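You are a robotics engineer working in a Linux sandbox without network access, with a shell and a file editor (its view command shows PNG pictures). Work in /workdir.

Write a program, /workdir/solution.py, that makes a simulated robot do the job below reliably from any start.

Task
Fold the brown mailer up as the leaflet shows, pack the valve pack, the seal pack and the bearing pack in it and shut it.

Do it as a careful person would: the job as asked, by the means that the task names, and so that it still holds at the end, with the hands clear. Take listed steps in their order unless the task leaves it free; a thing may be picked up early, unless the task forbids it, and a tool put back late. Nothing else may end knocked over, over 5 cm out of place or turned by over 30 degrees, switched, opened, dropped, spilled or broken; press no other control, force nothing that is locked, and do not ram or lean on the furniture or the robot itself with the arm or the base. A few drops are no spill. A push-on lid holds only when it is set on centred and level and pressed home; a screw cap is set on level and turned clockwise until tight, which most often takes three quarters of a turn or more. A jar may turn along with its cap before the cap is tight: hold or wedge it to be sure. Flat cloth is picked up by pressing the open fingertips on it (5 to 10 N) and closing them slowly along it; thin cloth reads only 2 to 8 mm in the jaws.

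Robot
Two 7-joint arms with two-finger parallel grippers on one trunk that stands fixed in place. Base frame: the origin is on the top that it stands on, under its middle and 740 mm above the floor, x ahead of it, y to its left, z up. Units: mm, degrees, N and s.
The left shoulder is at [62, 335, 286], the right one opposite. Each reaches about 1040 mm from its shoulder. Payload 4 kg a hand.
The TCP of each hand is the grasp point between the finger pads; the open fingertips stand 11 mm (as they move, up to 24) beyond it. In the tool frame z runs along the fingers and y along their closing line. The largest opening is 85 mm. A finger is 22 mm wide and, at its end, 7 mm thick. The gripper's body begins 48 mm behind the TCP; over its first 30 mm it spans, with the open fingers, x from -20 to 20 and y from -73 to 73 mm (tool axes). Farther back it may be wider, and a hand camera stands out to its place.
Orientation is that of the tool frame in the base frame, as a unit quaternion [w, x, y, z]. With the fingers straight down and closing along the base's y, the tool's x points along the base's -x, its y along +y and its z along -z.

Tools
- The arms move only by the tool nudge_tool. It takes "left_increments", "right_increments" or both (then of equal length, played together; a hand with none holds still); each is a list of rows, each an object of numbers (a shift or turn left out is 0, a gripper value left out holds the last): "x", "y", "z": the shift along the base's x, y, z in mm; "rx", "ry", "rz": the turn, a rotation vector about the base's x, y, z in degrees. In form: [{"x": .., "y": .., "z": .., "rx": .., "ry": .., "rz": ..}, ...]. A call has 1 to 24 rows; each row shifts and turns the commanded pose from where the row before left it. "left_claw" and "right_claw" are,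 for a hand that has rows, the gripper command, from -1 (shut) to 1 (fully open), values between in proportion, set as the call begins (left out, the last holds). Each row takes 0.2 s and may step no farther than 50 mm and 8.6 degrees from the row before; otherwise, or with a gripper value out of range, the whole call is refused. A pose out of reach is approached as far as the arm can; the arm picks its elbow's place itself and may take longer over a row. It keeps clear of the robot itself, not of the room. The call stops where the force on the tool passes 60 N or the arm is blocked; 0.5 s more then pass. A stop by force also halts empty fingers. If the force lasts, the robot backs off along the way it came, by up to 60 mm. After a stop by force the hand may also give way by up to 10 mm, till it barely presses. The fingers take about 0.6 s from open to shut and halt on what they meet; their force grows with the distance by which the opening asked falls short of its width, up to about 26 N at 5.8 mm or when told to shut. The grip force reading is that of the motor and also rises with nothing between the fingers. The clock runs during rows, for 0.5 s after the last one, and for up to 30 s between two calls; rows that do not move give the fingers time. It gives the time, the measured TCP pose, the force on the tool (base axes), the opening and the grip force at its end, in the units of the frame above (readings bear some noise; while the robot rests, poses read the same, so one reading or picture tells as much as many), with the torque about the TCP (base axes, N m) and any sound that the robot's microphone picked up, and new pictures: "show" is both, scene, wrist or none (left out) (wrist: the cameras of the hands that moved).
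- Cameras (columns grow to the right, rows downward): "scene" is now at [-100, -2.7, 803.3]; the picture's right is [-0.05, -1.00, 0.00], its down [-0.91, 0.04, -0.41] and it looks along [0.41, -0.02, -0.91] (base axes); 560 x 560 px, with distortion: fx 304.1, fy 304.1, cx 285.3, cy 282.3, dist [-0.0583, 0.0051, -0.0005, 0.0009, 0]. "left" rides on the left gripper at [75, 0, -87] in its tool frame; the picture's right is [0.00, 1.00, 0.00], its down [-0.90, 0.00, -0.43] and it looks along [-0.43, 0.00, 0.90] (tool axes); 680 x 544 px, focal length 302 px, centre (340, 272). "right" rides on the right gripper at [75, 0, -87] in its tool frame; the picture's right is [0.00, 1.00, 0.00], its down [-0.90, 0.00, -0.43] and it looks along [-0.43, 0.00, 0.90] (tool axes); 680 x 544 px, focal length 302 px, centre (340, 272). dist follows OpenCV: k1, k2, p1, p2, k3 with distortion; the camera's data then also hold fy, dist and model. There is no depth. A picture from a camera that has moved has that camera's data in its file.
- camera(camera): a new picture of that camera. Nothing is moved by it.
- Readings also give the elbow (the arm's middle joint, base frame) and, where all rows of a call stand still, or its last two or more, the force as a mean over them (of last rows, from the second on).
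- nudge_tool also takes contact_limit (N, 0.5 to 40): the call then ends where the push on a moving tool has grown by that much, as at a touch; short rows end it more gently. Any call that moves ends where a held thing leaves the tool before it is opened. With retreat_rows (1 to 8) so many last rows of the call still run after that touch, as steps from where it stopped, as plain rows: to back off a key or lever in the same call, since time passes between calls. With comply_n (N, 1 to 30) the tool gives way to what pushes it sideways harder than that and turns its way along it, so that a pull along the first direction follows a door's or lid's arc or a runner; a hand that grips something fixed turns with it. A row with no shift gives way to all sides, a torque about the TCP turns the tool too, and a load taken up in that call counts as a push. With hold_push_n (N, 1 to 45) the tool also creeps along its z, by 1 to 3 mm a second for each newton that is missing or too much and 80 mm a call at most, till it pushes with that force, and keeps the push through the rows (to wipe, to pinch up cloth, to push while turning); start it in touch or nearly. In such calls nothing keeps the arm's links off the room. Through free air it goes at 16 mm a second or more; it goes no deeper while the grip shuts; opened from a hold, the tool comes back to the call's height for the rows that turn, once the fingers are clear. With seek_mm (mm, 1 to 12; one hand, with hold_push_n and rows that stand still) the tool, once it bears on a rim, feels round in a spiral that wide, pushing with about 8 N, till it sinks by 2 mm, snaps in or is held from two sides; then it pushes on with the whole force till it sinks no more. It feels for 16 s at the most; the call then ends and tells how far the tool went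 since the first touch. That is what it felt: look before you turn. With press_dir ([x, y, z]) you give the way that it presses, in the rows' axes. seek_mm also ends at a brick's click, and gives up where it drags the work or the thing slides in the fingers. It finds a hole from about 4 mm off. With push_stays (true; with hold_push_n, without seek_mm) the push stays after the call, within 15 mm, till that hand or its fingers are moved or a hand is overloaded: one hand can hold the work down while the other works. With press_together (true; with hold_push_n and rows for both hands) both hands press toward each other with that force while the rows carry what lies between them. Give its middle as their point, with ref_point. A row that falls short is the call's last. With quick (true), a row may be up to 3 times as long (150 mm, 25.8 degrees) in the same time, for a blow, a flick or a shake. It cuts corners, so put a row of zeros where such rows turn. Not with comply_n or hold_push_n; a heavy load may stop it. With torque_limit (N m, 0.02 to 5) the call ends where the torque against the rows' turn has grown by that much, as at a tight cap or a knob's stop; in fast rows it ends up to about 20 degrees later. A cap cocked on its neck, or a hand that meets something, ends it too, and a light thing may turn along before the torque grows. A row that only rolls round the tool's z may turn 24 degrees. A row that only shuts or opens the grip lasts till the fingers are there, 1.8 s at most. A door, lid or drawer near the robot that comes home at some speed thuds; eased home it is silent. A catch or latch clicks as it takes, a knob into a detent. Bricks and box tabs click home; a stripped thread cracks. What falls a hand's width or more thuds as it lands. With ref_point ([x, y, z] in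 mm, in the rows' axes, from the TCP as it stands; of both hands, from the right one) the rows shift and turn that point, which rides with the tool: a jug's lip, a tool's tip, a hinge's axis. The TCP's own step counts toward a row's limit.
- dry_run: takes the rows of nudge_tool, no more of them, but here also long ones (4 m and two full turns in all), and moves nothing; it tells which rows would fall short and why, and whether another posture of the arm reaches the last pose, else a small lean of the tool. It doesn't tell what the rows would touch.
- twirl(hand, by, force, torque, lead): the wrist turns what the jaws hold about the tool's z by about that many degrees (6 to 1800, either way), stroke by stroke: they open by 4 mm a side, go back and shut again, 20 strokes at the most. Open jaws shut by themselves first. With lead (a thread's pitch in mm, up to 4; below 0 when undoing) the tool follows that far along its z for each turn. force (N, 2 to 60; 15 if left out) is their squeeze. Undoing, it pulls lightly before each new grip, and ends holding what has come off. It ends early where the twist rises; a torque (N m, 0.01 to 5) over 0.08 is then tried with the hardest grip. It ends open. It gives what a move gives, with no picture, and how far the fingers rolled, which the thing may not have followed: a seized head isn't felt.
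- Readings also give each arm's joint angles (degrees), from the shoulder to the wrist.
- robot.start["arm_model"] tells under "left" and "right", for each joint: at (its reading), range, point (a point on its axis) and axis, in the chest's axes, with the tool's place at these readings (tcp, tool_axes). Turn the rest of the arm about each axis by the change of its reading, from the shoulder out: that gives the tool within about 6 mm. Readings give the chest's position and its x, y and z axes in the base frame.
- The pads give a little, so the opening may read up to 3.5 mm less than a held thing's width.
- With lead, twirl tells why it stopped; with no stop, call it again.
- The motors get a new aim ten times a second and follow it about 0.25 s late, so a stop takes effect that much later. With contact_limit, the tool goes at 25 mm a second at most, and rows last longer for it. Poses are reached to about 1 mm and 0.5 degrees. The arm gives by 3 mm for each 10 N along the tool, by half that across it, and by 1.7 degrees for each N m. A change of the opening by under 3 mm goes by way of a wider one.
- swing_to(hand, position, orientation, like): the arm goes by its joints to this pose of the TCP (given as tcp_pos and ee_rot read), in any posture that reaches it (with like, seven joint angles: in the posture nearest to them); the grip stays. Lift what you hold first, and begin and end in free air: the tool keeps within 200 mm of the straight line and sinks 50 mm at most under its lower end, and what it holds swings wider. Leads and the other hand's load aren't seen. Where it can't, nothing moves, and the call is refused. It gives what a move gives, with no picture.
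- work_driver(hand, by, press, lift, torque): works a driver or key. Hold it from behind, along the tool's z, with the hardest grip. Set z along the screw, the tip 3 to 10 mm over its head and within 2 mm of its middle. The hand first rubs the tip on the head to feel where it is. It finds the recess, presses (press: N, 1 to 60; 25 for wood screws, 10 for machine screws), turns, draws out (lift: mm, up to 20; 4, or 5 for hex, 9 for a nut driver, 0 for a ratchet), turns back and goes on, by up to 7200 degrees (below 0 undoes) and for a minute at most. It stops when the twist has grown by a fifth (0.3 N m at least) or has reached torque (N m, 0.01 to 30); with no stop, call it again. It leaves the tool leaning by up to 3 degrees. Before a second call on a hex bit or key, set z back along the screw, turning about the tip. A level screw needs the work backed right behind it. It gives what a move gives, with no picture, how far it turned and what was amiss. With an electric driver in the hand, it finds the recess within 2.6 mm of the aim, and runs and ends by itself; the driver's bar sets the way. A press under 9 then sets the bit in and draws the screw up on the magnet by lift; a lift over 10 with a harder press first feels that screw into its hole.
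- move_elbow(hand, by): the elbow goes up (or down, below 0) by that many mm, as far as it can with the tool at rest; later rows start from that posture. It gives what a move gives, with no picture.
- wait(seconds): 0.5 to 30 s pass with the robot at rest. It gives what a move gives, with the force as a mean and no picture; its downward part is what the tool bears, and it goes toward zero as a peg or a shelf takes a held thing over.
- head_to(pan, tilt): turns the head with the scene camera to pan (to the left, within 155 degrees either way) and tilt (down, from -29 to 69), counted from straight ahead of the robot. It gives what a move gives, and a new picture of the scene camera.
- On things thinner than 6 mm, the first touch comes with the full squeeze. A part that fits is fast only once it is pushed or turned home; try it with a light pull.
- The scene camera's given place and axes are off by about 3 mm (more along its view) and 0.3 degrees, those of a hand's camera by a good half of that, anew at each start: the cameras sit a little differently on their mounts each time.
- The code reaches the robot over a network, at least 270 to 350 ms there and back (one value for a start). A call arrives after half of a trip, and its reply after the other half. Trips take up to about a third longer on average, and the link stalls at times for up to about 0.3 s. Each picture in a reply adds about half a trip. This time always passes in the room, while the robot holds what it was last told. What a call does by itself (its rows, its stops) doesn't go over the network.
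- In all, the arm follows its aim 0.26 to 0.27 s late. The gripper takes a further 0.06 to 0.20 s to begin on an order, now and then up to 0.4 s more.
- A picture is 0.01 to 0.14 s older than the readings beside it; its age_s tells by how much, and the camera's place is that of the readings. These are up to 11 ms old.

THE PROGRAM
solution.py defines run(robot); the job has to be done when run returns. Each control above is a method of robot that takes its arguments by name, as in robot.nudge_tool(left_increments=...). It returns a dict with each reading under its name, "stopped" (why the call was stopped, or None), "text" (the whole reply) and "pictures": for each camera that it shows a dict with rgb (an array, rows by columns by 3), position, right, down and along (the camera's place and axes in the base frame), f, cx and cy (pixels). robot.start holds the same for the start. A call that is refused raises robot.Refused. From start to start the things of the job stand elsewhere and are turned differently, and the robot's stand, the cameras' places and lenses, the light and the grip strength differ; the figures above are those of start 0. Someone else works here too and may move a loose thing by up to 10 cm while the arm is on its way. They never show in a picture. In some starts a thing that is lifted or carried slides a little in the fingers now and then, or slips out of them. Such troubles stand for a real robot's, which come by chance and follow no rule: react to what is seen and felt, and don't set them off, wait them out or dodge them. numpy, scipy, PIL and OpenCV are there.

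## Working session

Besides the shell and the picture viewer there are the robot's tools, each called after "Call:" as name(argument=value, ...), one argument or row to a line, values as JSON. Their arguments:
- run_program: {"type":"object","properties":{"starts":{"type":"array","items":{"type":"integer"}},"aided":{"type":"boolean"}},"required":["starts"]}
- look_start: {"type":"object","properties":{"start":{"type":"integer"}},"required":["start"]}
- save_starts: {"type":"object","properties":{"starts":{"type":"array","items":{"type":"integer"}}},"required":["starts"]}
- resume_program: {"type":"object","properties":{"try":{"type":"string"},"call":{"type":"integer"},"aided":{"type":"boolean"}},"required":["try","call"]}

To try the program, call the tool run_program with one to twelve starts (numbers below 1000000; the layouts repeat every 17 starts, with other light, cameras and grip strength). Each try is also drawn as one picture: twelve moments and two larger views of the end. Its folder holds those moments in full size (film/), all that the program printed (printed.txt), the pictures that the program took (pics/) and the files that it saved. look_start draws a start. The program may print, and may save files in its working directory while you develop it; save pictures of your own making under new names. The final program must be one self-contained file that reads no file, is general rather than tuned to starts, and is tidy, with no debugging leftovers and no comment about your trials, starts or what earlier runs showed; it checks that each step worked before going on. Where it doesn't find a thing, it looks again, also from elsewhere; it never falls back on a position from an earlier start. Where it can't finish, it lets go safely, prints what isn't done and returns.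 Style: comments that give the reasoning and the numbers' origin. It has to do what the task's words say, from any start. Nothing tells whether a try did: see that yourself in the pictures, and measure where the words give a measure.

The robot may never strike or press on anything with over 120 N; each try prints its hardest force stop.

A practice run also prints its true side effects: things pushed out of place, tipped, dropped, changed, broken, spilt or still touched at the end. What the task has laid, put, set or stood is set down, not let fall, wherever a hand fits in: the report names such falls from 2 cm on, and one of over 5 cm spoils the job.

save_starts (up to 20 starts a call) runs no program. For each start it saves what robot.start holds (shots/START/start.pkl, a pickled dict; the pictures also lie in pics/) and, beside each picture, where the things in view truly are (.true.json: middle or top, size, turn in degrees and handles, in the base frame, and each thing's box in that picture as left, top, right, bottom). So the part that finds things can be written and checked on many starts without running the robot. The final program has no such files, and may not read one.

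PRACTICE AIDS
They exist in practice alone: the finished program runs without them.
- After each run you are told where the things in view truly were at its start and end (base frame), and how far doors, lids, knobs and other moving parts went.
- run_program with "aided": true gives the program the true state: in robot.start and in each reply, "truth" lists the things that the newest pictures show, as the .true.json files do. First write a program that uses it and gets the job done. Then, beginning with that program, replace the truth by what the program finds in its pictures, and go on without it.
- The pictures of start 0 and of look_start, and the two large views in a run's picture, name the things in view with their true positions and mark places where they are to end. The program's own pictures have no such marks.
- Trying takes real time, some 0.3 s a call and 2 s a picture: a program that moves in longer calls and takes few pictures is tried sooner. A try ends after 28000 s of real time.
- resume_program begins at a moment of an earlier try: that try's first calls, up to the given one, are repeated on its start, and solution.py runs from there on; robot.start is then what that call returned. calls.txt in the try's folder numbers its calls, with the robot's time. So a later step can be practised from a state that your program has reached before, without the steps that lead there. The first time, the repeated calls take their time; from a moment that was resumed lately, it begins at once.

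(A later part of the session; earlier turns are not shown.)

```bash
cd /workdir; cat dev/see.py
```

```text
# ------------------------------------------------------------------ seeing

CAMERA_NAMES = ("scene", *HANDS)
ROUND = np.array([unit(p) for p in itertools.product((-1, 0, 1), repeat=3) if any(p)])


def disc(radius):
    return cv2.getStructuringElement(cv2.MORPH_ELLIPSE, (2 * radius + 1,) * 2)


def opened(mask, radius):
    return cv2.morphologyEx(mask.astype(np.uint8), cv2.MORPH_OPEN, disc(radius))


def grown(mask, radius):
    return cv2.dilate(mask.astype(np.uint8), disc(radius)) > 0


def robot_parts(rig, camera):
    """The robot as convex sets of points, a little too big, without the parts behind this camera."""
    links = [((-50, 0, 0), (15, 0, 90), 62), ((0, 0, 100), (-160, 0, 750), 33)]
    parts = []
    for hand in HANDS:
        joints = rig.joint_places(hand)
        chain = [joints[0] * (1, 1, 0), *joints[1:]]
        links += list(zip(chain, chain[1:], (62, 72, 68, 66, 56, 54)))[:4 if hand == camera else 6]
        corners = hand_corners(rig.pose(hand), float(round(rig.width(hand))), 2.5).reshape(-1, 8, 3)
        parts += [corners[0], *corners[7 if hand == camera else 1:]]
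    return parts + [np.vstack([a + r * ROUND, b + r * ROUND]) for a, b, r in links]


class View:
    """A picture without lens distortion, and what its pixels show by their colour."""

    def __init__(self, camera, picture, parts, load, mount, level):
        self.camera, self.rgb = camera, picture["rgb"]
        self.focal = np.array([picture["f"], picture.get("fy", picture["f"])])
        self.centre = np.array([picture["cx"], picture["cy"]]) - 0.5
        self.given = np.array(picture["position"], float), np.column_stack([picture[k] for k in ("right", "down", "along")])
        self.remount(mount)
        if "dist" in picture:
            lens = np.vstack([np.column_stack([np.diag(self.focal), self.centre]), W])
            self.rgb = cv2.undistort(self.rgb, lens, np.array(picture["dist"], float))
        red, green, blue = np.moveaxis(cv2.GaussianBlur(self.rgb.astype(np.float32), (0, 0), 0.8), -1, 0)
        # Shares of the whole light stay the same in the arms' shadows. In warmth the
        # card reads 0.15 to 0.28, by the camera's cast (level), and white 0.2 less.
        self.light = red + green + blue + 20
        self.warm, self.green, self.blue = ((3 * c + 20 - self.light) / self.light for c in (red, green, blue))
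        self.yellow = (self.blue < -0.34) & (self.green > 0.11) & (red > green)
        self.table = (self.green > 0.075) & (green > red + 3) & (green > blue + 3) & ~self.yellow
        self.robot, self.load = self.covered(parts), load
        self.classify(level)

    def classify(self, level):
        # In deep shade the card is lit by the green table and loses warmth, and under 70 no colour can be told.
        self.level, self.tan = level, self.warm - level + np.interp(self.light, (130, 300), (0.16, 0.1))
        self.card = (self.tan > 0) & ~self.yellow
        # The table tints the robot a little, so only strong colours count as seen past it.
        past = (self.card | self.yellow | self.table & (self.green > 0.11) | (self.blue > 0.25)) & (self.light > 150)
        self.hidden = grown(opened(self.robot & ~past, 1), 3) | (self.light < 70) & ~self.card

    def remount(self, mount):
        """Correct the camera's given place by a shift (mm) and a turn (degrees) in its own axes."""
        place, axes = self.given
        self.place, self.axes = place + axes @ mount[:3], axes @ Rotation.from_rotvec(mount[3:], degrees=True).as_matrix()

    def local(self, points):
        return (points - self.place) @ self.axes

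    def project(self, points):
        local = self.local(points)
        return local[..., :2] / np.maximum(local[..., 2:], 8) * self.focal + self.centre

    def drawn(self, polygons):
        mask = np.zeros(self.rgb.shape[:2], np.uint8)
        for polygon in polygons:
            cv2.fillPoly(mask, [(np.clip(polygon, -8000, 8000) * 8).round().astype(np.int32)], 1, shift=3)
        return mask

    def covered(self, bodies):
        """The pixels that convex sets of points cover."""
        return self.drawn([cv2.convexHull(self.project(p).astype(np.float32)) for p in bodies if (self.local(p)[:, 2] > 15).any()]) > 0

    def sample(self, image, pixels, outside=0):
        pixels = pixels.astype(np.float32)
        return cv2.remap(image.astype(np.float32), pixels[..., 0], pixels[..., 1], cv2.INTER_LINEAR, borderValue=outside)

    def silhouette(self, box):
        return self.drawn([self.project(face) for face in box.faces()])

    def agreement(self, box):
        """How much card, and how much else, shows inside the mailer's outline, in square mm."""
        inside = (self.silhouette(box) > 0) & ~self.hidden
        # Packs may show in the hand, and in the box once that stands.
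        packs = self.load + [box.to_base(CORNERS * (92, 56, 11) + 14 * W)] * (box.rolled() == 2)
        scale = max(np.linalg.norm(box.origin - self.place), 250) / self.focal[0]
        return np.array([np.count_nonzero(inside & self.card), np.count_nonzero(inside & ~self.card & ~self.covered(packs))]) * scale ** 2

    def edges(self, box, mm):
        """Where the card's edge shows within so many mm of the mailer's outline.

        For each point of the outline that it is found at: the point, its
        panel, the way that moves it outward in the picture, and how far out
        the edge lies (mm)."""
        points, along, normal, panel = box.rims()
        local = self.local(points)
        scale = np.maximum(local[:, 2], 1) / self.focal[0]
        across = (self.project(points + along) - self.project(points)) @ [[0, -1], [1, 0]]
        across /= np.linalg.norm(across, axis=1, keepdims=True) + 1e-9
        points, normal, panel, local, scale = (np.concatenate([a, a]) for a in (points, normal, panel, local, scale))
        across = np.concatenate([across, -across])
        way = np.column_stack([across, -(across * local[:, :2]).sum(1) / np.maximum(local[:, 2], 1)]) @ self.axes.T
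        points = points + HINGE_W * normal * np.sign((normal * way).sum(1, keepdims=True))
        pixels = self.project(points)
        covered = self.sample(self.silhouette(box), pixels[:, None] + across[:, None] * [[-3], [2.2], [4], [7]], 1) > 0.3
        keep = covered[:, 0] & ~covered[:, 1:].any(1) & (local[:, 2] > 50)
        points, panel, way, scale, pixels, across = (a[keep] for a in (points, panel, way, scale, pixels, across))
        if not keep.any():
            return points, panel, way, scale, scale
        steps = np.arange(-44, 45)
        line = pixels[:, None] + across[:, None] * steps[:, None]
        tan, hidden = self.sample(self.tan, line), self.sample(self.hidden, line, 1)
        inner, outer = (sum(np.roll(tan, s * k, 1) for k in (2, 3)) / 2 for s in (1, -1))
        found = ((inner > 0) & (outer < -0.02) & (inner - outer > 0.08)
                 & (sum(np.roll(hidden, k, 1) for k in (-3, 0, 3)) < 0.1)
                 & (abs(steps) <= np.clip(mm / scale, 2, 40)[:, None]))
        rise = np.roll(tan, 1, 1) - np.roll(tan, -1, 1)
        found &= (rise >= np.roll(rise, 1, 1)) & (rise >= np.roll(rise, -1, 1))
        best = np.argmin(np.where(found, abs(steps), 99), 1)
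        # Blur mixes the colours in proportion, so the card's share summed across the edge places it within a pixel.
        near = np.take_along_axis(self.sample(self.warm * self.light, line), np.clip(best[:, None] + np.arange(-3, 4), 0, 88), 1)
        share = np.clip((near - near[:, -1:]) / np.maximum(near[:, :1] - near[:, -1:], 1), 0, 1)
        out = (steps[best] + share.sum(1) - 3.5) * scale
        return tuple(a[found.any(1)] for a in (points, panel, way, out, scale))


# How far off the cameras' given places and axes are (mm, degrees), as the robot's maker states.
MOUNT_SPREAD = np.array([(2.5, 2.5, 4, 0.25, 0.25, 0.25)] + [(1.4, 1.4, 2, 0.14, 0.14, 0.14)] * 2).ravel()


def agreement(views, box):
    return sum(view.agreement(box) for view in views) @ (1, -1)


def climbed(views, box, steps):
    """The place near the mailer's where its outline takes in most card."""
    best = agreement(views, box)
    for step in steps:
        for _ in range(6):
            moves = [box.moved(*(np.array([box.x, box.y, box.yaw]) + s * step * way)) for way in (U, V, W / 3) for s in (1, -1)]
            scores = [agreement(views, move) for move in moves]
            if max(scores) <= best:
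                break
            best, box = max(scores), moves[np.argmax(scores)]
    return box


def sought(views, box):
    """The same on a grid of places up to 120 mm and 36 degrees away."""
    steps = itertools.product(range(-120, 121, 40), range(-120, 121, 40), range(-36, 37, 18))
    return max((box.moved(box.x + x, box.y + y, box.yaw + yaw) for x, y, yaw in steps), key=lambda box: agreement(views, box))


def swept(views, box, name):
    """The fold at which a panel best covers the card in view; where the views cannot tell, the expected one."""
    angles = box.folds[name] + np.arange(-120, 61, 8)
    angles = angles[(angles > -25) & (angles < 135)]
    scores = [agreement(views, box.folded({name: a})) - 10 * abs(a - box.folds[name]) for a in angles]
    return box.folded({name: angles[np.argmax(scores)]})


class Eyes:
    """Takes pictures, fits the mailer's outline to them, and learns from that how the cameras sit."""

    def __init__(self, rig):
        self.rig = rig
        self.mounts, self.doubt = np.zeros(18), np.diag(MOUNT_SPREAD ** 2)
        self.levels = dict.fromkeys(CAMERA_NAMES, 0.2)

    def mount(self, camera, mounts):
        return mounts.reshape(3, 6)[CAMERA_NAMES.index(camera)]

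    def view(self, camera, picture=None):
        picture = picture or self.rig.picture(camera)
        load = [self.rig.point(hand, END) + 48 * ROUND for hand in self.rig.laden]
        return View(camera, picture, robot_parts(self.rig, camera), load, self.mount(camera, self.mounts), self.levels[camera])

    def learn_colours(self, views, box):
        for camera in CAMERA_NAMES:
            own = [view for view in views if view.camera == camera]
            warmth = np.concatenate([view.warm[(view.silhouette(box) > 0) & ~view.hidden] for view in own])
            if len(warmth) > 2000:
                self.levels[camera] = float(np.median(warmth))
            for view in own:
                view.classify(self.levels[camera])

    def fit(self, views, guess, loose, far):
        """The mailer that best fits the card's edges, with the cameras' mounts that go with it.

        loose tells for folds by how many degrees they may be off; far does so
        for the place, in mm. Gauss-Newton steps, each on the edges that lie
        nearest to the last outline. An edge counts only about as far off as
        its point is in doubt, and that doubt shrinks from step to step."""
        doubt = block_diag(np.diag(np.array([far, far, far / 2.5, *loose.values()]) ** 2), self.doubt)
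        prior = np.linalg.inv(doubt)
        moves = np.array([[name in line_of(panel) for name in loose] for panel in PANELS]).reshape(len(PANELS), -1)
        change, box = np.zeros(len(prior)), guess
        for share in np.geomspace(1.2, 0.07, 9):
            stiffness, pull, fitting = prior.copy(), -prior @ change, 0
            for view in views:
                view.remount(self.mount(view.camera, self.mounts + change[-18:]))
                points, panel, way, out, scale = view.edges(box, 2.5 + 20 * share)
                turning = lambda axis, about: np.radians((np.cross(axis, points - about) * way).sum(1))
                columns = [way[:, 0], way[:, 1], turning(W, box.origin)]
                columns += [turning(*box.crease(name)) * moves[panel, k] for k, name in enumerate(loose)]
                for camera in CAMERA_NAMES:
                    own = -1.0 * (camera == view.camera)
                    columns += [own * way @ a for a in view.axes.T] + [own * turning(a, view.place) for a in view.axes.T]
                slopes = np.column_stack(columns)
                # An edge is good to half a pixel and the outline to 0.7 mm; neighbours err alike, so count one in five.
                noise = np.hypot(0.7, scale / 2)
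                band = np.hypot(2 * noise, share * np.sqrt((slopes @ doubt * slopes).sum(1)))
                weights = 0.2 / noise ** 2 / (1 + (out / band) ** 2) ** 2
                stiffness += slopes.T @ (slopes * weights[:, None])
                pull += slopes.T @ (out * weights)
                fitting += np.count_nonzero(abs(out) < 1.5 * noise)
            change += np.linalg.solve(stiffness, pull)
            box = guess.moved(guess.x + change[0], guess.y + change[1], guess.yaw + change[2]).folded(
                {name: guess.folds[name] + angle for name, angle in zip(loose, change[3:])})
        doubt = np.linalg.inv(stiffness)
        card, other = sum(view.agreement(box) for view in views)
        return Fit(box, dict(zip(("x", "y", "yaw", *loose), np.sqrt(np.diag(doubt)))), fitting, other / max(card + other, 1),
                   self.mounts + change[-18:], doubt[-18:, -18:])

    def adopt(self, fit):
        """Keep the mounts of a good fit. Fits share their errors, so some doubt always stays."""
        self.mounts, self.doubt = fit.mounts, fit.doubt + np.diag((0.06 * MOUNT_SPREAD) ** 2)


# spread: what is left open of the place and of each fold; edges: how many points
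# of the outline lie on an edge; stray: the share of the outline that shows no card.
Fit = collections.namedtuple("Fit", "box spread edges stray mounts doubt")


# ---------------------------------------------------------------- the room
# Maps look straight down on the table, in cells of 4 mm; rows run along x.

CELL = 4.0
MAP_FROM = np.array([-900.0, -1300.0])
MAP = MAP_FROM + CELL * np.moveaxis(np.mgrid[:550, :650], 0, -1)


def mapped(views, what, height=0.0):
    """For each cell, in how many views it shows what(view)."""
    points = np.dstack([MAP, np.full(MAP.shape[:2], height)])
    return sum(view.sample(what(view), view.project(points)) for view in views)


def cells(points):
    """Points of the base frame as (column, row) of the maps."""
    return ((np.asarray(points)[..., :2] - MAP_FROM) / CELL)[..., ::-1]


def read(image, points):
    """A map's values at points of the base frame."""
    index = np.clip(cells(points).round().astype(int), 0, np.array(image.shape[::-1]) - 1)
    return image[index[..., 1], index[..., 0]]


def painted(polygons):
    mask = np.zeros(MAP.shape[:2], np.uint8)
    for polygon in polygons:
        cv2.fillPoly(mask, [(cells(polygon) * 8).round().astype(np.int32)], 1, shift=3)
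    return mask


def blobs(mask, least):
    """The places of the cells of each patch of at least so many square mm, the largest first."""
    _, labels, stats, _ = cv2.connectedComponentsWithStats(mask.astype(np.uint8))
    areas = stats[1:, cv2.CC_STAT_AREA] * CELL ** 2
    return [MAP[labels == k + 1] for k in np.argsort(-areas) if areas[k] >= least]


class Rectangle:
    """The least rectangle round points on the table; its first axis is the long one."""

    def __init__(self, points):
        middle, size, angle = cv2.minAreaRect(np.asarray(points, np.float32))
        self.middle, self.half = np.array(middle), np.sort(size)[::-1] / 2
        self.yaw = angle + 90 * (size[1] > size[0])
        self.axes = turn(W, self.yaw)[:2, :2]

    def local(self, points):
        return (np.asarray(points)[..., :2] - self.middle) @ self.axes

    def inside(self, points):
        """How far inside the points lie."""
        return (self.half - abs(self.local(points))).min(-1)


def find_blank(views, table):
    """The flat blank's place to a few mm: where its outline takes in most card and least else."""
    votes = mapped(views, lambda view: np.where(view.hidden, 0, 2.0 * view.card - 1), CARD)
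    votes = (np.clip(votes, -1, 1) * np.where(table.inside(MAP) > -60, 1, 0)).astype(np.float32)
    best, half = (0, None), 85
    for yaw in range(0, 360, 4):
        box = Mailer(*(MAP_FROM + half * CELL), yaw)
        shape = painted(box.faces())[:2 * half + 1, :2 * half + 1].astype(np.float32)
        _, score, _, (column, row) = cv2.minMaxLoc(cv2.matchTemplate(votes, shape, cv2.TM_CCORR))
        best = max(best, (score / shape.sum(), Mailer(*MAP[row + half, column + half], yaw)), key=lambda item: item[0])
    return best[1] if best[0] > 0.3 else None


def find_table(views):
    green = blobs(opened(mapped(views, lambda view: view.table & ~view.robot) > 0.5, 4), 15000)
    return Rectangle(np.vstack(green)) if green else None


class Room:
    """The table, the leaflet that stands at its back and the walls that may stand round it."""

    def __init__(self, views, table, box):
        self.table = table
        other = mapped(views, lambda view: ~view.table & ~view.robot & (view.light > 200))
        other = other > mapped(views, lambda view: view.table & ~view.hidden) + 0.5
        other = opened(other & (table.inside(MAP) > 8) & ~grown(painted(box.faces()), 3), 7)
        # Glare can bleach the table too, but only the leaflet has brown drawings on it.
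        brown = mapped(views, lambda view: view.card & ~view.robot) > 0.5
        patches = [patch for patch in blobs(other, 5000) if read(brown, patch).sum() * CELL ** 2 > 500]
        hulls = [cv2.convexHull(np.vstack(patches).astype(np.float32))[:, 0]] if patches else []
        self.open = (table.inside(MAP) > 0) & ~grown(painted(hulls), 3)
        self.back = table.axes[:, 1] * np.sign(table.local(hulls[0].mean(0) if hulls else 2 * table.middle - box.origin[:2])[1])
        self.leaflets = []
        for hull in hulls:
            # It stands on the long side of its patch that faces the table's front. It is 420 mm wide, hidden or not,
            # and the shadow under it takes some 10 mm off the patch.
            corners = cv2.approxPolyDP(hull, 9, True)[:, 0]
            sides = [(a, b) for a, b in zip(corners, np.roll(corners, -1, 0)) if ((a + b) / 2 - hull.mean(0)) @ self.back < 0]
            a, b = max(sides, key=lambda side: abs(np.subtract(*side) @ table.axes[:, 0]) - abs(np.subtract(*side) @ self.back))
            rear = unit((b - a) @ [[0, 1], [-1, 0]])
            rear *= np.sign(rear @ self.back)
            self.leaflets.append(((a + b) / 2 - 10 * rear, rear, 210 + abs(420 - np.linalg.norm(b - a)) / 2))

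    def gap(self, points):
        """Distance to the walls and to the leaflet, an A3 board that leans back by 27 degrees.

        A wall is taken to stand at the table's back and 170 mm beyond each end;
        the front is where a person would stand."""
        places, z = points[..., :2] - self.table.middle, points[..., 2]
        gap = np.minimum(self.table.half[1] + 20 - places @ self.back, self.table.half[0] + 170 - abs(places @ self.table.axes[:, 0]))
        for foot, rear, half in self.leaflets:
            places = points[..., :2] - foot
            beyond = np.stack([abs(places @ (rear[1], -rear[0])) - half, z * sin(27) - places @ rear * cos(27), z - 270])
            gap = np.minimum(gap, np.linalg.norm(np.maximum(beyond, 0), axis=0) + np.minimum(beyond.max(0), 0))
        return gap


# --------------------------------------------------------------- the packs

PACK_SIZES = {"valve pack": (85, 40, 20), "seal pack": (60, 45, 17), "bearing pack": (75, 35, 17)}


class Pack(collections.namedtuple("Pack", "x y yaw size base")):
    """A pack as it lies: size is its length, width and height that way up, base the height that it lies on."""

    def pose(self):
        return np.array([self.x, self.y, self.base]), turn(W, self.yaw)

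    def corners(self, spare=0.0):
        middle = (self.x, self.y, self.base + self.size[2] / 2)
        return CORNERS * (np.divide(self.size, 2) + (spare, spare, 0)) @ turn(W, self.yaw).T + middle

    def points(self):
        grid = np.stack(np.meshgrid(*(np.linspace(-a / 2, a / 2, 2 + int(a / 10)) for a in self.size)), -1).reshape(-1, 3)
        return grid @ turn(W, self.yaw).T + (self.x, self.y, self.base + self.size[2] / 2)


def likeness(view, name):
    """How much each pixel looks like this pack: its own colour counts fully, its white label less."""
    blue = (view.blue > 0.2) & ~view.table
    plain = ~(blue | view.yellow | view.card | view.table)
    if name == "bearing pack":
        # Its dark rim is so thin that from afar it only darkens the table's green.
        own = grown(plain, 2) & (view.light < 0.85 * cv2.blur(view.light, (21, 21)))
        plain = grown(plain, 1)
    else:
        own = blue if name == "valve pack" else view.yellow
    # Blurred into the label, yellow takes on the card's colour.
    plain |= view.card & grown(own, 3) & (name == "seal pack")
    return np.where(view.hidden, 0, np.where(own, 1, np.where(plain, 0.8, -1))).astype(np.float32), own


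def fit_pack(views, name, seeds, base=0.0, tumbled=False):
    """The pack near one of the seeds whose outline takes in most of its colours, and how sure that is (0 to 1)."""
    looks = [(view, *likeness(view, name)) for view in views]

    def sums(pack, spare=0.0):
        """Likeness, own colour and visible area inside the outline, summed over the views."""
        total = np.zeros(3)
        for view, like, own in looks:
            outline = view.project(pack.corners(spare))
            low, high = np.clip(np.int32([outline.min(0), outline.max(0) + 2]), 0, like.shape[::-1])
            if (high > low).all() and view.local(pack.corners())[:, 2].min() > 40:
                window = slice(low[1], high[1]), slice(low[0], high[0])
                mask = np.zeros(like[window].shape, np.uint8)
                cv2.fillConvexPoly(mask, cv2.convexHull(np.int32((outline - low) * 8)), 255, cv2.LINE_AA, 3)
                total += [(mask * image[window]).sum(dtype=float) for image in (like, own, ~view.hidden)]
        return total

    def climb(pack, steps):
        best = sums(pack)[0]
        for step in steps:
            for _ in range(8):
                moves = [pack._replace(**{key: getattr(pack, key) + s * step * (1 + (key == "yaw"))})
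                         for key in ("x", "y", "yaw") for s in (1, -1)]
                scores = [sums(move)[0] for move in moves]
                if max(scores) <= best:
                    break
                best, pack = max(scores), moves[np.argmax(scores)]
        return pack

    def sureness(pack):
        """Its colours must fill the outline and end there."""
        (like, own, seen), around = sums(pack), sums(pack, 7)
        ring = (around[0] - like) / max(around[2] - seen, 1)
        return (like / max(seen, 1) - (1 + ring) / 2) * min(8 * own / max(seen, 1), 1) * min(seen / (150 * 255), 1)

    length, width, height = PACK_SIZES[name]
    found = []
    for x, y in seeds:
        # A pack that has slipped from the hand may have come to lie on its side.
        for size, odds in (((length, width, height), 1), ((length, height, width), 0.85), ((width, height, length), 0.7))[:1 + 2 * tumbled]:
            tries = [Pack(x, y, yaw, size, base) for yaw in range(0, 180, 20)]
            if sums(tries[0], 15)[1] > 10 * 255:
                pack = climb(max(tries, key=lambda pack: sums(pack)[0]), (8, 4, 2))
                found.append((sureness(pack) * odds, pack))
    sure, pack = max(found, key=lambda item: item[0], default=(0, None))
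    return (climb(pack, (1, 0.5)), sure) if sure > 0.3 else (None, sure)


def pack_seeds(views, free):
    """Middles of small patches on the free part of the table that are neither table nor card."""
    seeds = []
    for view in views:
        other = mapped([view], lambda view: ~view.table & ~(view.card & ~grown(view.yellow, 3)) & ~view.hidden, 15) > 0.5
        for patch in blobs(opened(other & free, 1), 500):
            if len(patch) * CELL ** 2 < 12000 and all(np.linalg.norm(patch.mean(0) - seed) > 20 for seed in seeds):
                seeds.append(patch.mean(0))
    return seeds
```

```bash
cd /workdir; cat dev/scene.py; cat dev/q20.py; cat dev/rl.py
```

```text
# --------------------------------------------------------------- the scene

# A pack counts as found from SURE on. A fit is poor if more than STRAY of its outline shows no card;
# the finished box is smaller, and its shaded inside shows little colour.
SURE, STRAY = 0.5, 0.06
# Degrees by which a fold may be off: of a panel that was just worked on, and of one that is locked in.
MOVED, LOCKED = 15.0, 1.5
# The same in mm for the place: of a mailer that was held or left alone, and of one that has slid.
STAYED, SLID = 1.5, 6.0


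def is_good(fit):
    return fit.stray < STRAY * (1 + fit.box.rolled()) and fit.edges > 60


class Scene:
    """What is known of the room, the mailer and the packs that lie about, and the looks that keep it true."""

    def __init__(self, rig):
        self.rig, self.eyes = rig, Eyes(rig)
        self.room, self.box, self.packs = None, None, {}
        self.doubts = {}

    def cloud(self, without=None):
        """Points on all that a hand could brush."""
        return np.vstack([self.box.to_base(self.box.points()), *(pack.points() for name, pack in self.packs.items() if name != without)])

    def head_view(self, pan, tilt=60):
        return self.eyes.view("scene", self.rig.turn_head(pan, tilt))

    def head_to(self, point):
        """The head turns about an axis 160 mm behind the origin, 800 mm up."""
        x, y = point[0] + 160, point[1]
        return self.head_view(np.degrees(np.arctan2(y, x)), min(np.degrees(np.arctan2(800, np.hypot(x, y) - 60)), 68))

    def panorama(self):
        return [self.head_view(pan) for pan in (-125, -60, 125, 60, 0)]

    def survey(self):
        rig, eyes = self.rig, self.eyes
        views = [eyes.view(camera, rig.robot.start["pictures"][camera]) for camera in CAMERA_NAMES]
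        for hand in HANDS:
            rig.take_posture(hand, 25)
        for _ in range(2):
            views += self.panorama()
            table = find_table([view for view in views if view.camera == "scene"])
            self.box = table and find_blank(views, table)
            if self.box:
                break
            # The arms may hide it: they go straight up, and all cameras look again.
            rig.play({hand: [shifted(rig.aim[hand], 120 * W)] for hand in HANDS})
            views += [eyes.view(hand) for hand in HANDS]
        else:
            raise Trouble("the mailer is not in sight")
        eyes.learn_colours(views, self.box)
        fit = eyes.fit(views, self.box, {}, 8)
        eyes.adopt(fit)
        self.box, self.room = fit.box, Room([view for view in views if view.camera == "scene"], table, fit.box)
        rig.obstacles.append(lambda points: self.room.gap(points))
        # From where they wait, the arms hide other parts of the table.
        self.park()
        views += [self.head_to(foot) for foot, *_ in self.room.leaflets if foot[0] > 0] + [eyes.view(hand) for hand in HANDS]
        self.room = Room([view for view in views if view.camera == "scene"], table, self.box)
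        self.find_packs(PACK_SIZES, itertools.chain([views], self.tour()))

    def park(self, hands=HANDS):
        return self.rig.go({hand: pose for hand in hands if (pose := self.rig.parked(hand))}, self.cloud())

    def expect(self, folds, doubt=MOVED):
        """Take these creases to be folded about so till the next look. Those that were never bent stay flat."""
        self.box = self.box.folded(folds)
        self.doubts |= {name: doubt for name, angle in folds.items() if angle}

    def look(self):
        """Find the mailer's place and folds anew, starting from what is expected."""
        eyes = self.eyes
        views = [self.head_to(self.box.origin), *map(eyes.view, HANDS)]
        fit, slid = (self.fitted(views, self.box, far) for far in (STAYED, SLID))
        if slid.edges > 1.15 * fit.edges and agreement(views, slid.box) > agreement(views, fit.box):
            fit = slid
        if is_good(fit) and fit.edges > 150 and not any(self.box.folds["top", s] for s in (1, -1)):
            eyes.adopt(fit)
        # It may have slid, or someone has moved it.
        for wide in (False, True):
            if not is_good(fit):
                guess = climbed(views, sought(views, self.box) if wide else self.box, (24, 12, 6, 3))
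                fit = max(fit, self.fitted(views, guess, SLID), key=lambda fit: agreement(views, fit.box))
        # Card creeps, a panel may still lean on the finger that bent it, and what stays hidden stays in doubt.
        self.doubts |= {name: max(np.hypot(fit.spread[name], 3.5), 0.6 * doubt) for name, doubt in self.doubts.items()
                        if doubt > LOCKED and fit.spread[name] < 3.3}
        self.doubts = {name: doubt for name, doubt in self.doubts.items() if name not in EARS}
        self.box = fit.box
        return self.box

    def fitted(self, views, guess, far):
        """The better of two fits: from the guess, and from the folds that a sweep of each doubtful panel finds."""
        other = guess
        for name in PANELS:
            if self.doubts.get(name, 0) > MOVED / 2:
                found = swept(views, other, name)
                # From 45 degrees on an ear is seen against other card; then the way it was folded tells more than its outline.
                if name not in EARS or found.folds[name] < 45:
                    other = found
        guesses = [guess, other][:1 + (max(abs(other.folds[name] - guess.folds[name]) for name in PANELS) > 10)]
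        loose = {name: min(doubt, 4) if name in EARS else doubt for name, doubt in self.doubts.items()}
        fits = [self.eyes.fit(views, box, loose, far) for box in guesses]
        return max(fits, key=lambda fit: agreement(views, fit.box))

    def tour(self):
        """Views from ever new places: each hand looks into the box, if that stands, and down all round its arm's foot."""
        places = [(hand, self.rig.overhead(hand, bearing, 380, 240)) for bearing in (0, 65, -50, 130) for hand in HANDS]
        if self.box.rolled():
            inside = [(hand, self.box.place(((0, 0, 130), frame(-W, side)))) for hand in HANDS for side in (U, -U, -V)]
            places.insert(0, max(inside, key=lambda item: self.rig.survey(item[0], stack(item[1:]), 85)[0][0]))
        for hand, pose in places:
            if self.rig.go({hand: pose}, self.cloud()):
                yield [self.eyes.view(hand), self.head_to(pose[0])]

    def search(self, name, last=None):
        """A pack, looked for from where the hands are and then from elsewhere; it may have been moved or have tumbled."""
        rig = self.rig
        near = last[:2] if last else min((rig.pose(hand)[0] for hand in HANDS), key=lambda place: place[2])
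        views = [*map(self.eyes.view, HANDS), self.head_to(near)]
        pack, odds = fit_pack(views, name, [last[:2]], tumbled=last.size != PACK_SIZES[name]) if last else (None, 0)
        if odds > SURE:
            self.packs[name] = pack
        else:
            self.find_packs([name], itertools.chain([views], self.tour()), tumbled=True)
        return self.packs.get(name)

    def find_packs(self, names, looks, tumbled=False):
        """Go on looking till each of these packs has been seen well; failing that, the best sight of it counts."""
        sure = dict.fromkeys(names, 0)
        for name in names:
            self.packs.pop(name, None)
        for views in looks:
            seeds = pack_seeds(views, self.room.open)
            for name in [name for name in names if sure[name] < SURE]:
                pack, odds = fit_pack(views, name, seeds, tumbled=tumbled)
                if pack and odds > sure[name]:
                    self.packs[name], sure[name] = pack, odds
            if min(sure.values()) >= SURE:
                return
# sequential replay of all looks of runs with the present vision code
exec(open('/workdir/dev/rl.py').read())
import multiprocessing as mp
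np.set_printoptions(precision=1,suppress=True,linewidth=220)
def short(n): return n if isinstance(n,str) else ''.join(w[0] for w in n[0].split())+'+-'[n[1]<0]
LAST={'050_start0':240,'050_start1':275,'050_start4':241,'050_start9':320,'050_start10':314,'050_start12':268,'050_start16':274,'050_start5':284,'050_start6':73}
def replay(d):
    L,rig=load_run(d); sc=Scene(rig); prev=None; rows=[]; lines=[]
    for lk in L['looks']:
        if lk['call']+3>LAST.get(d,999): break
        try: _,eyes,views=views_of(d,L,rig,lk['call'])
        except KeyError: continue
        G=Mailer(*lk['guess']); T=Mailer(*lk['true']); doubts=dict(lk['doubts'])
        if prev:
            P=Mailer(*prev['fit']); N=sc.box; eyes.mounts,eyes.doubt=sc.eyes.mounts,sc.eyes.doubt
            if apart(P,G)<1e-6: G=G.moved(N.x,N.y,N.yaw)

            G=G.folded({n:N.folds[n] for n in PANELS if abs(P.folds[n]-G.folds[n])<1e-9})
            doubts=sc.doubts|{n:v for n,v in doubts.items() if v in (15,1.5,3)}
            if G.folds['back'] and 'lid' not in doubts and 'LID' in os.environ: doubts['lid']=3
        for v in views: v.remount(eyes.mount(v.camera,eyes.mounts))
        sc.eyes,sc.box,sc.doubts=eyes,G,doubts; it=iter(views[1:]); sc.head_to=lambda p: views[0]; eyes.view=lambda c: next(it)
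        t=time.process_time(); b=sc.look(); t=time.process_time()-t; prev=lk
        if lk['floor']:
            e=T.from_base(b.origin)[:2]; y=wrap(b.yaw-T.yaw)
            bad={short(n):(round(b.folds[n]),round(T.folds[n])) for n in lk['known'] if abs(b.folds[n]-T.folds[n])>(25 if n in EARS else 12 if n[0] in('wing','top') else 7)}
            rows.append((np.hypot(*e),abs(y),len(bad),t))
            if np.hypot(*e)>3.5 or abs(y)>2 or bad: lines.append(f"{lk['call']+3}:"+(f"{e}{y:.0f}" if np.hypot(*e)>3.5 or abs(y)>2 else '')+''.join(f" {n}{a}/{c}" for n,(a,c) in bad.items()))
    return d,np.array(rows),lines
runs=[a for a in sys.argv[1:] if a!='-q'] or [*LAST,'050_start3','051_start4']
with mp.Pool(2) as p: R=p.map(replay,runs,1)
for d,r,lines in R:
    if '-q' not in sys.argv: print(d[:3]+d[9:],len(r),' | '.join(lines)[:420])
r=np.vstack([x[1] for x in R]); print('n',len(r),'pos mean %.2f p95 %.1f'%(r[:,0].mean(),np.percentile(r[:,0],95)),'>3.5:',(r[:,0]>3.5).sum(),'>6:',(r[:,0]>6).sum(),'yaw>2:',(r[:,1]>2).sum(),'badfolds',int(r[:,2].sum()),'cpu %.1f'%r[:,3].mean())
exec(open('/workdir/dev/lib2.py').read())
def load_run(d):
    L=pickle.load(open(f'runs/{d}/log.pkl','rb')); r=Rb(); r.start=L['start']; return L,Rig(r)
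def texts(L,*calls):
    for c,n,k,x in L['replies']:
        if c in calls: print(c,n,{a:(len(b) if isinstance(b,list) else b) for a,b in k.items()},x['stopped'],'\n',x['text'][:420])
def views_of(d,L,rig,call):
    """the three views of the look that began after this call"""
    lk=[l for l in L['looks'] if l['call']==call][0]; eyes=Eyes(rig); eyes.mounts,eyes.doubt,eyes.levels=lk['mounts'],lk['doubt'],dict(lk['levels'])
    files={}
    for f in sorted(glob.glob(f'runs/{d}/pics/*.json')):
        if not f.endswith('true.json'): j=json.load(open(f)); files.setdefault((tuple(np.round(j['position'],1)),j.get('age_s')),[]).append(f[:-5]+'.png')
    views=[]
    for c,n,k,x in L['replies']:
        if call<c<=call+3:
            if n=='head_to': rig.reply=x
            for cam,p in x['pictures'].items():
                f=files[tuple(np.round(p['position'],1)),p.get('age_s')]; f=min(f,key=lambda q: abs(int(os.path.basename(q).split('_')[0])-c-8))
                views.append(eyes.view(cam,p|{'rgb':np.array(Image.open(f).convert('RGB'))}))
    return lk,eyes,views
def overlay(views,boxes,name='pics/m.png',w=620,mask=False):
    ims=[]
    for v in views:
        im=v.rgb.copy()
        if mask:
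            bad=(v.silhouette(boxes[0])>0)&~v.hidden&~v.card; im[bad]=(255,0,255); im[v.hidden]//=2
        for b,col in zip(boxes,((255,255,0),(0,255,255))):
            for f in b.faces()[::2]: cv2.polylines(im,[np.clip(v.project(f),-5000,5000).round().astype(np.int32)],True,col)
        ims.append(cv2.resize(im,(680,544)) if v.camera!='scene' else cv2.resize(im[120:440,80:480],(680,544)))
    sheet(ims,3,w,name)
def load_snap(d,call):
    L,rig=load_run(d); s=L['snaps'][call]; S=pickle.load(open(f'runs/{d}/scene.pkl','rb')); sc=Scene(rig); vars(rig).update(s['rig']); rig.reply=s['reply']
    sc.room=Room.__new__(Room); vars(sc.room).update(S['room']); sc.room.table=Rectangle.__new__(Rectangle); vars(sc.room.table).update(S['table']); rig.obstacles.append(sc.room.gap)
    sc.box=Mailer(*s['box']); sc.doubts=s['doubts']; sc.packs={n:Pack(*p) for n,p in s['packs'].items()}
    return L,rig,sc,Chooser(rig,sc.room)
```

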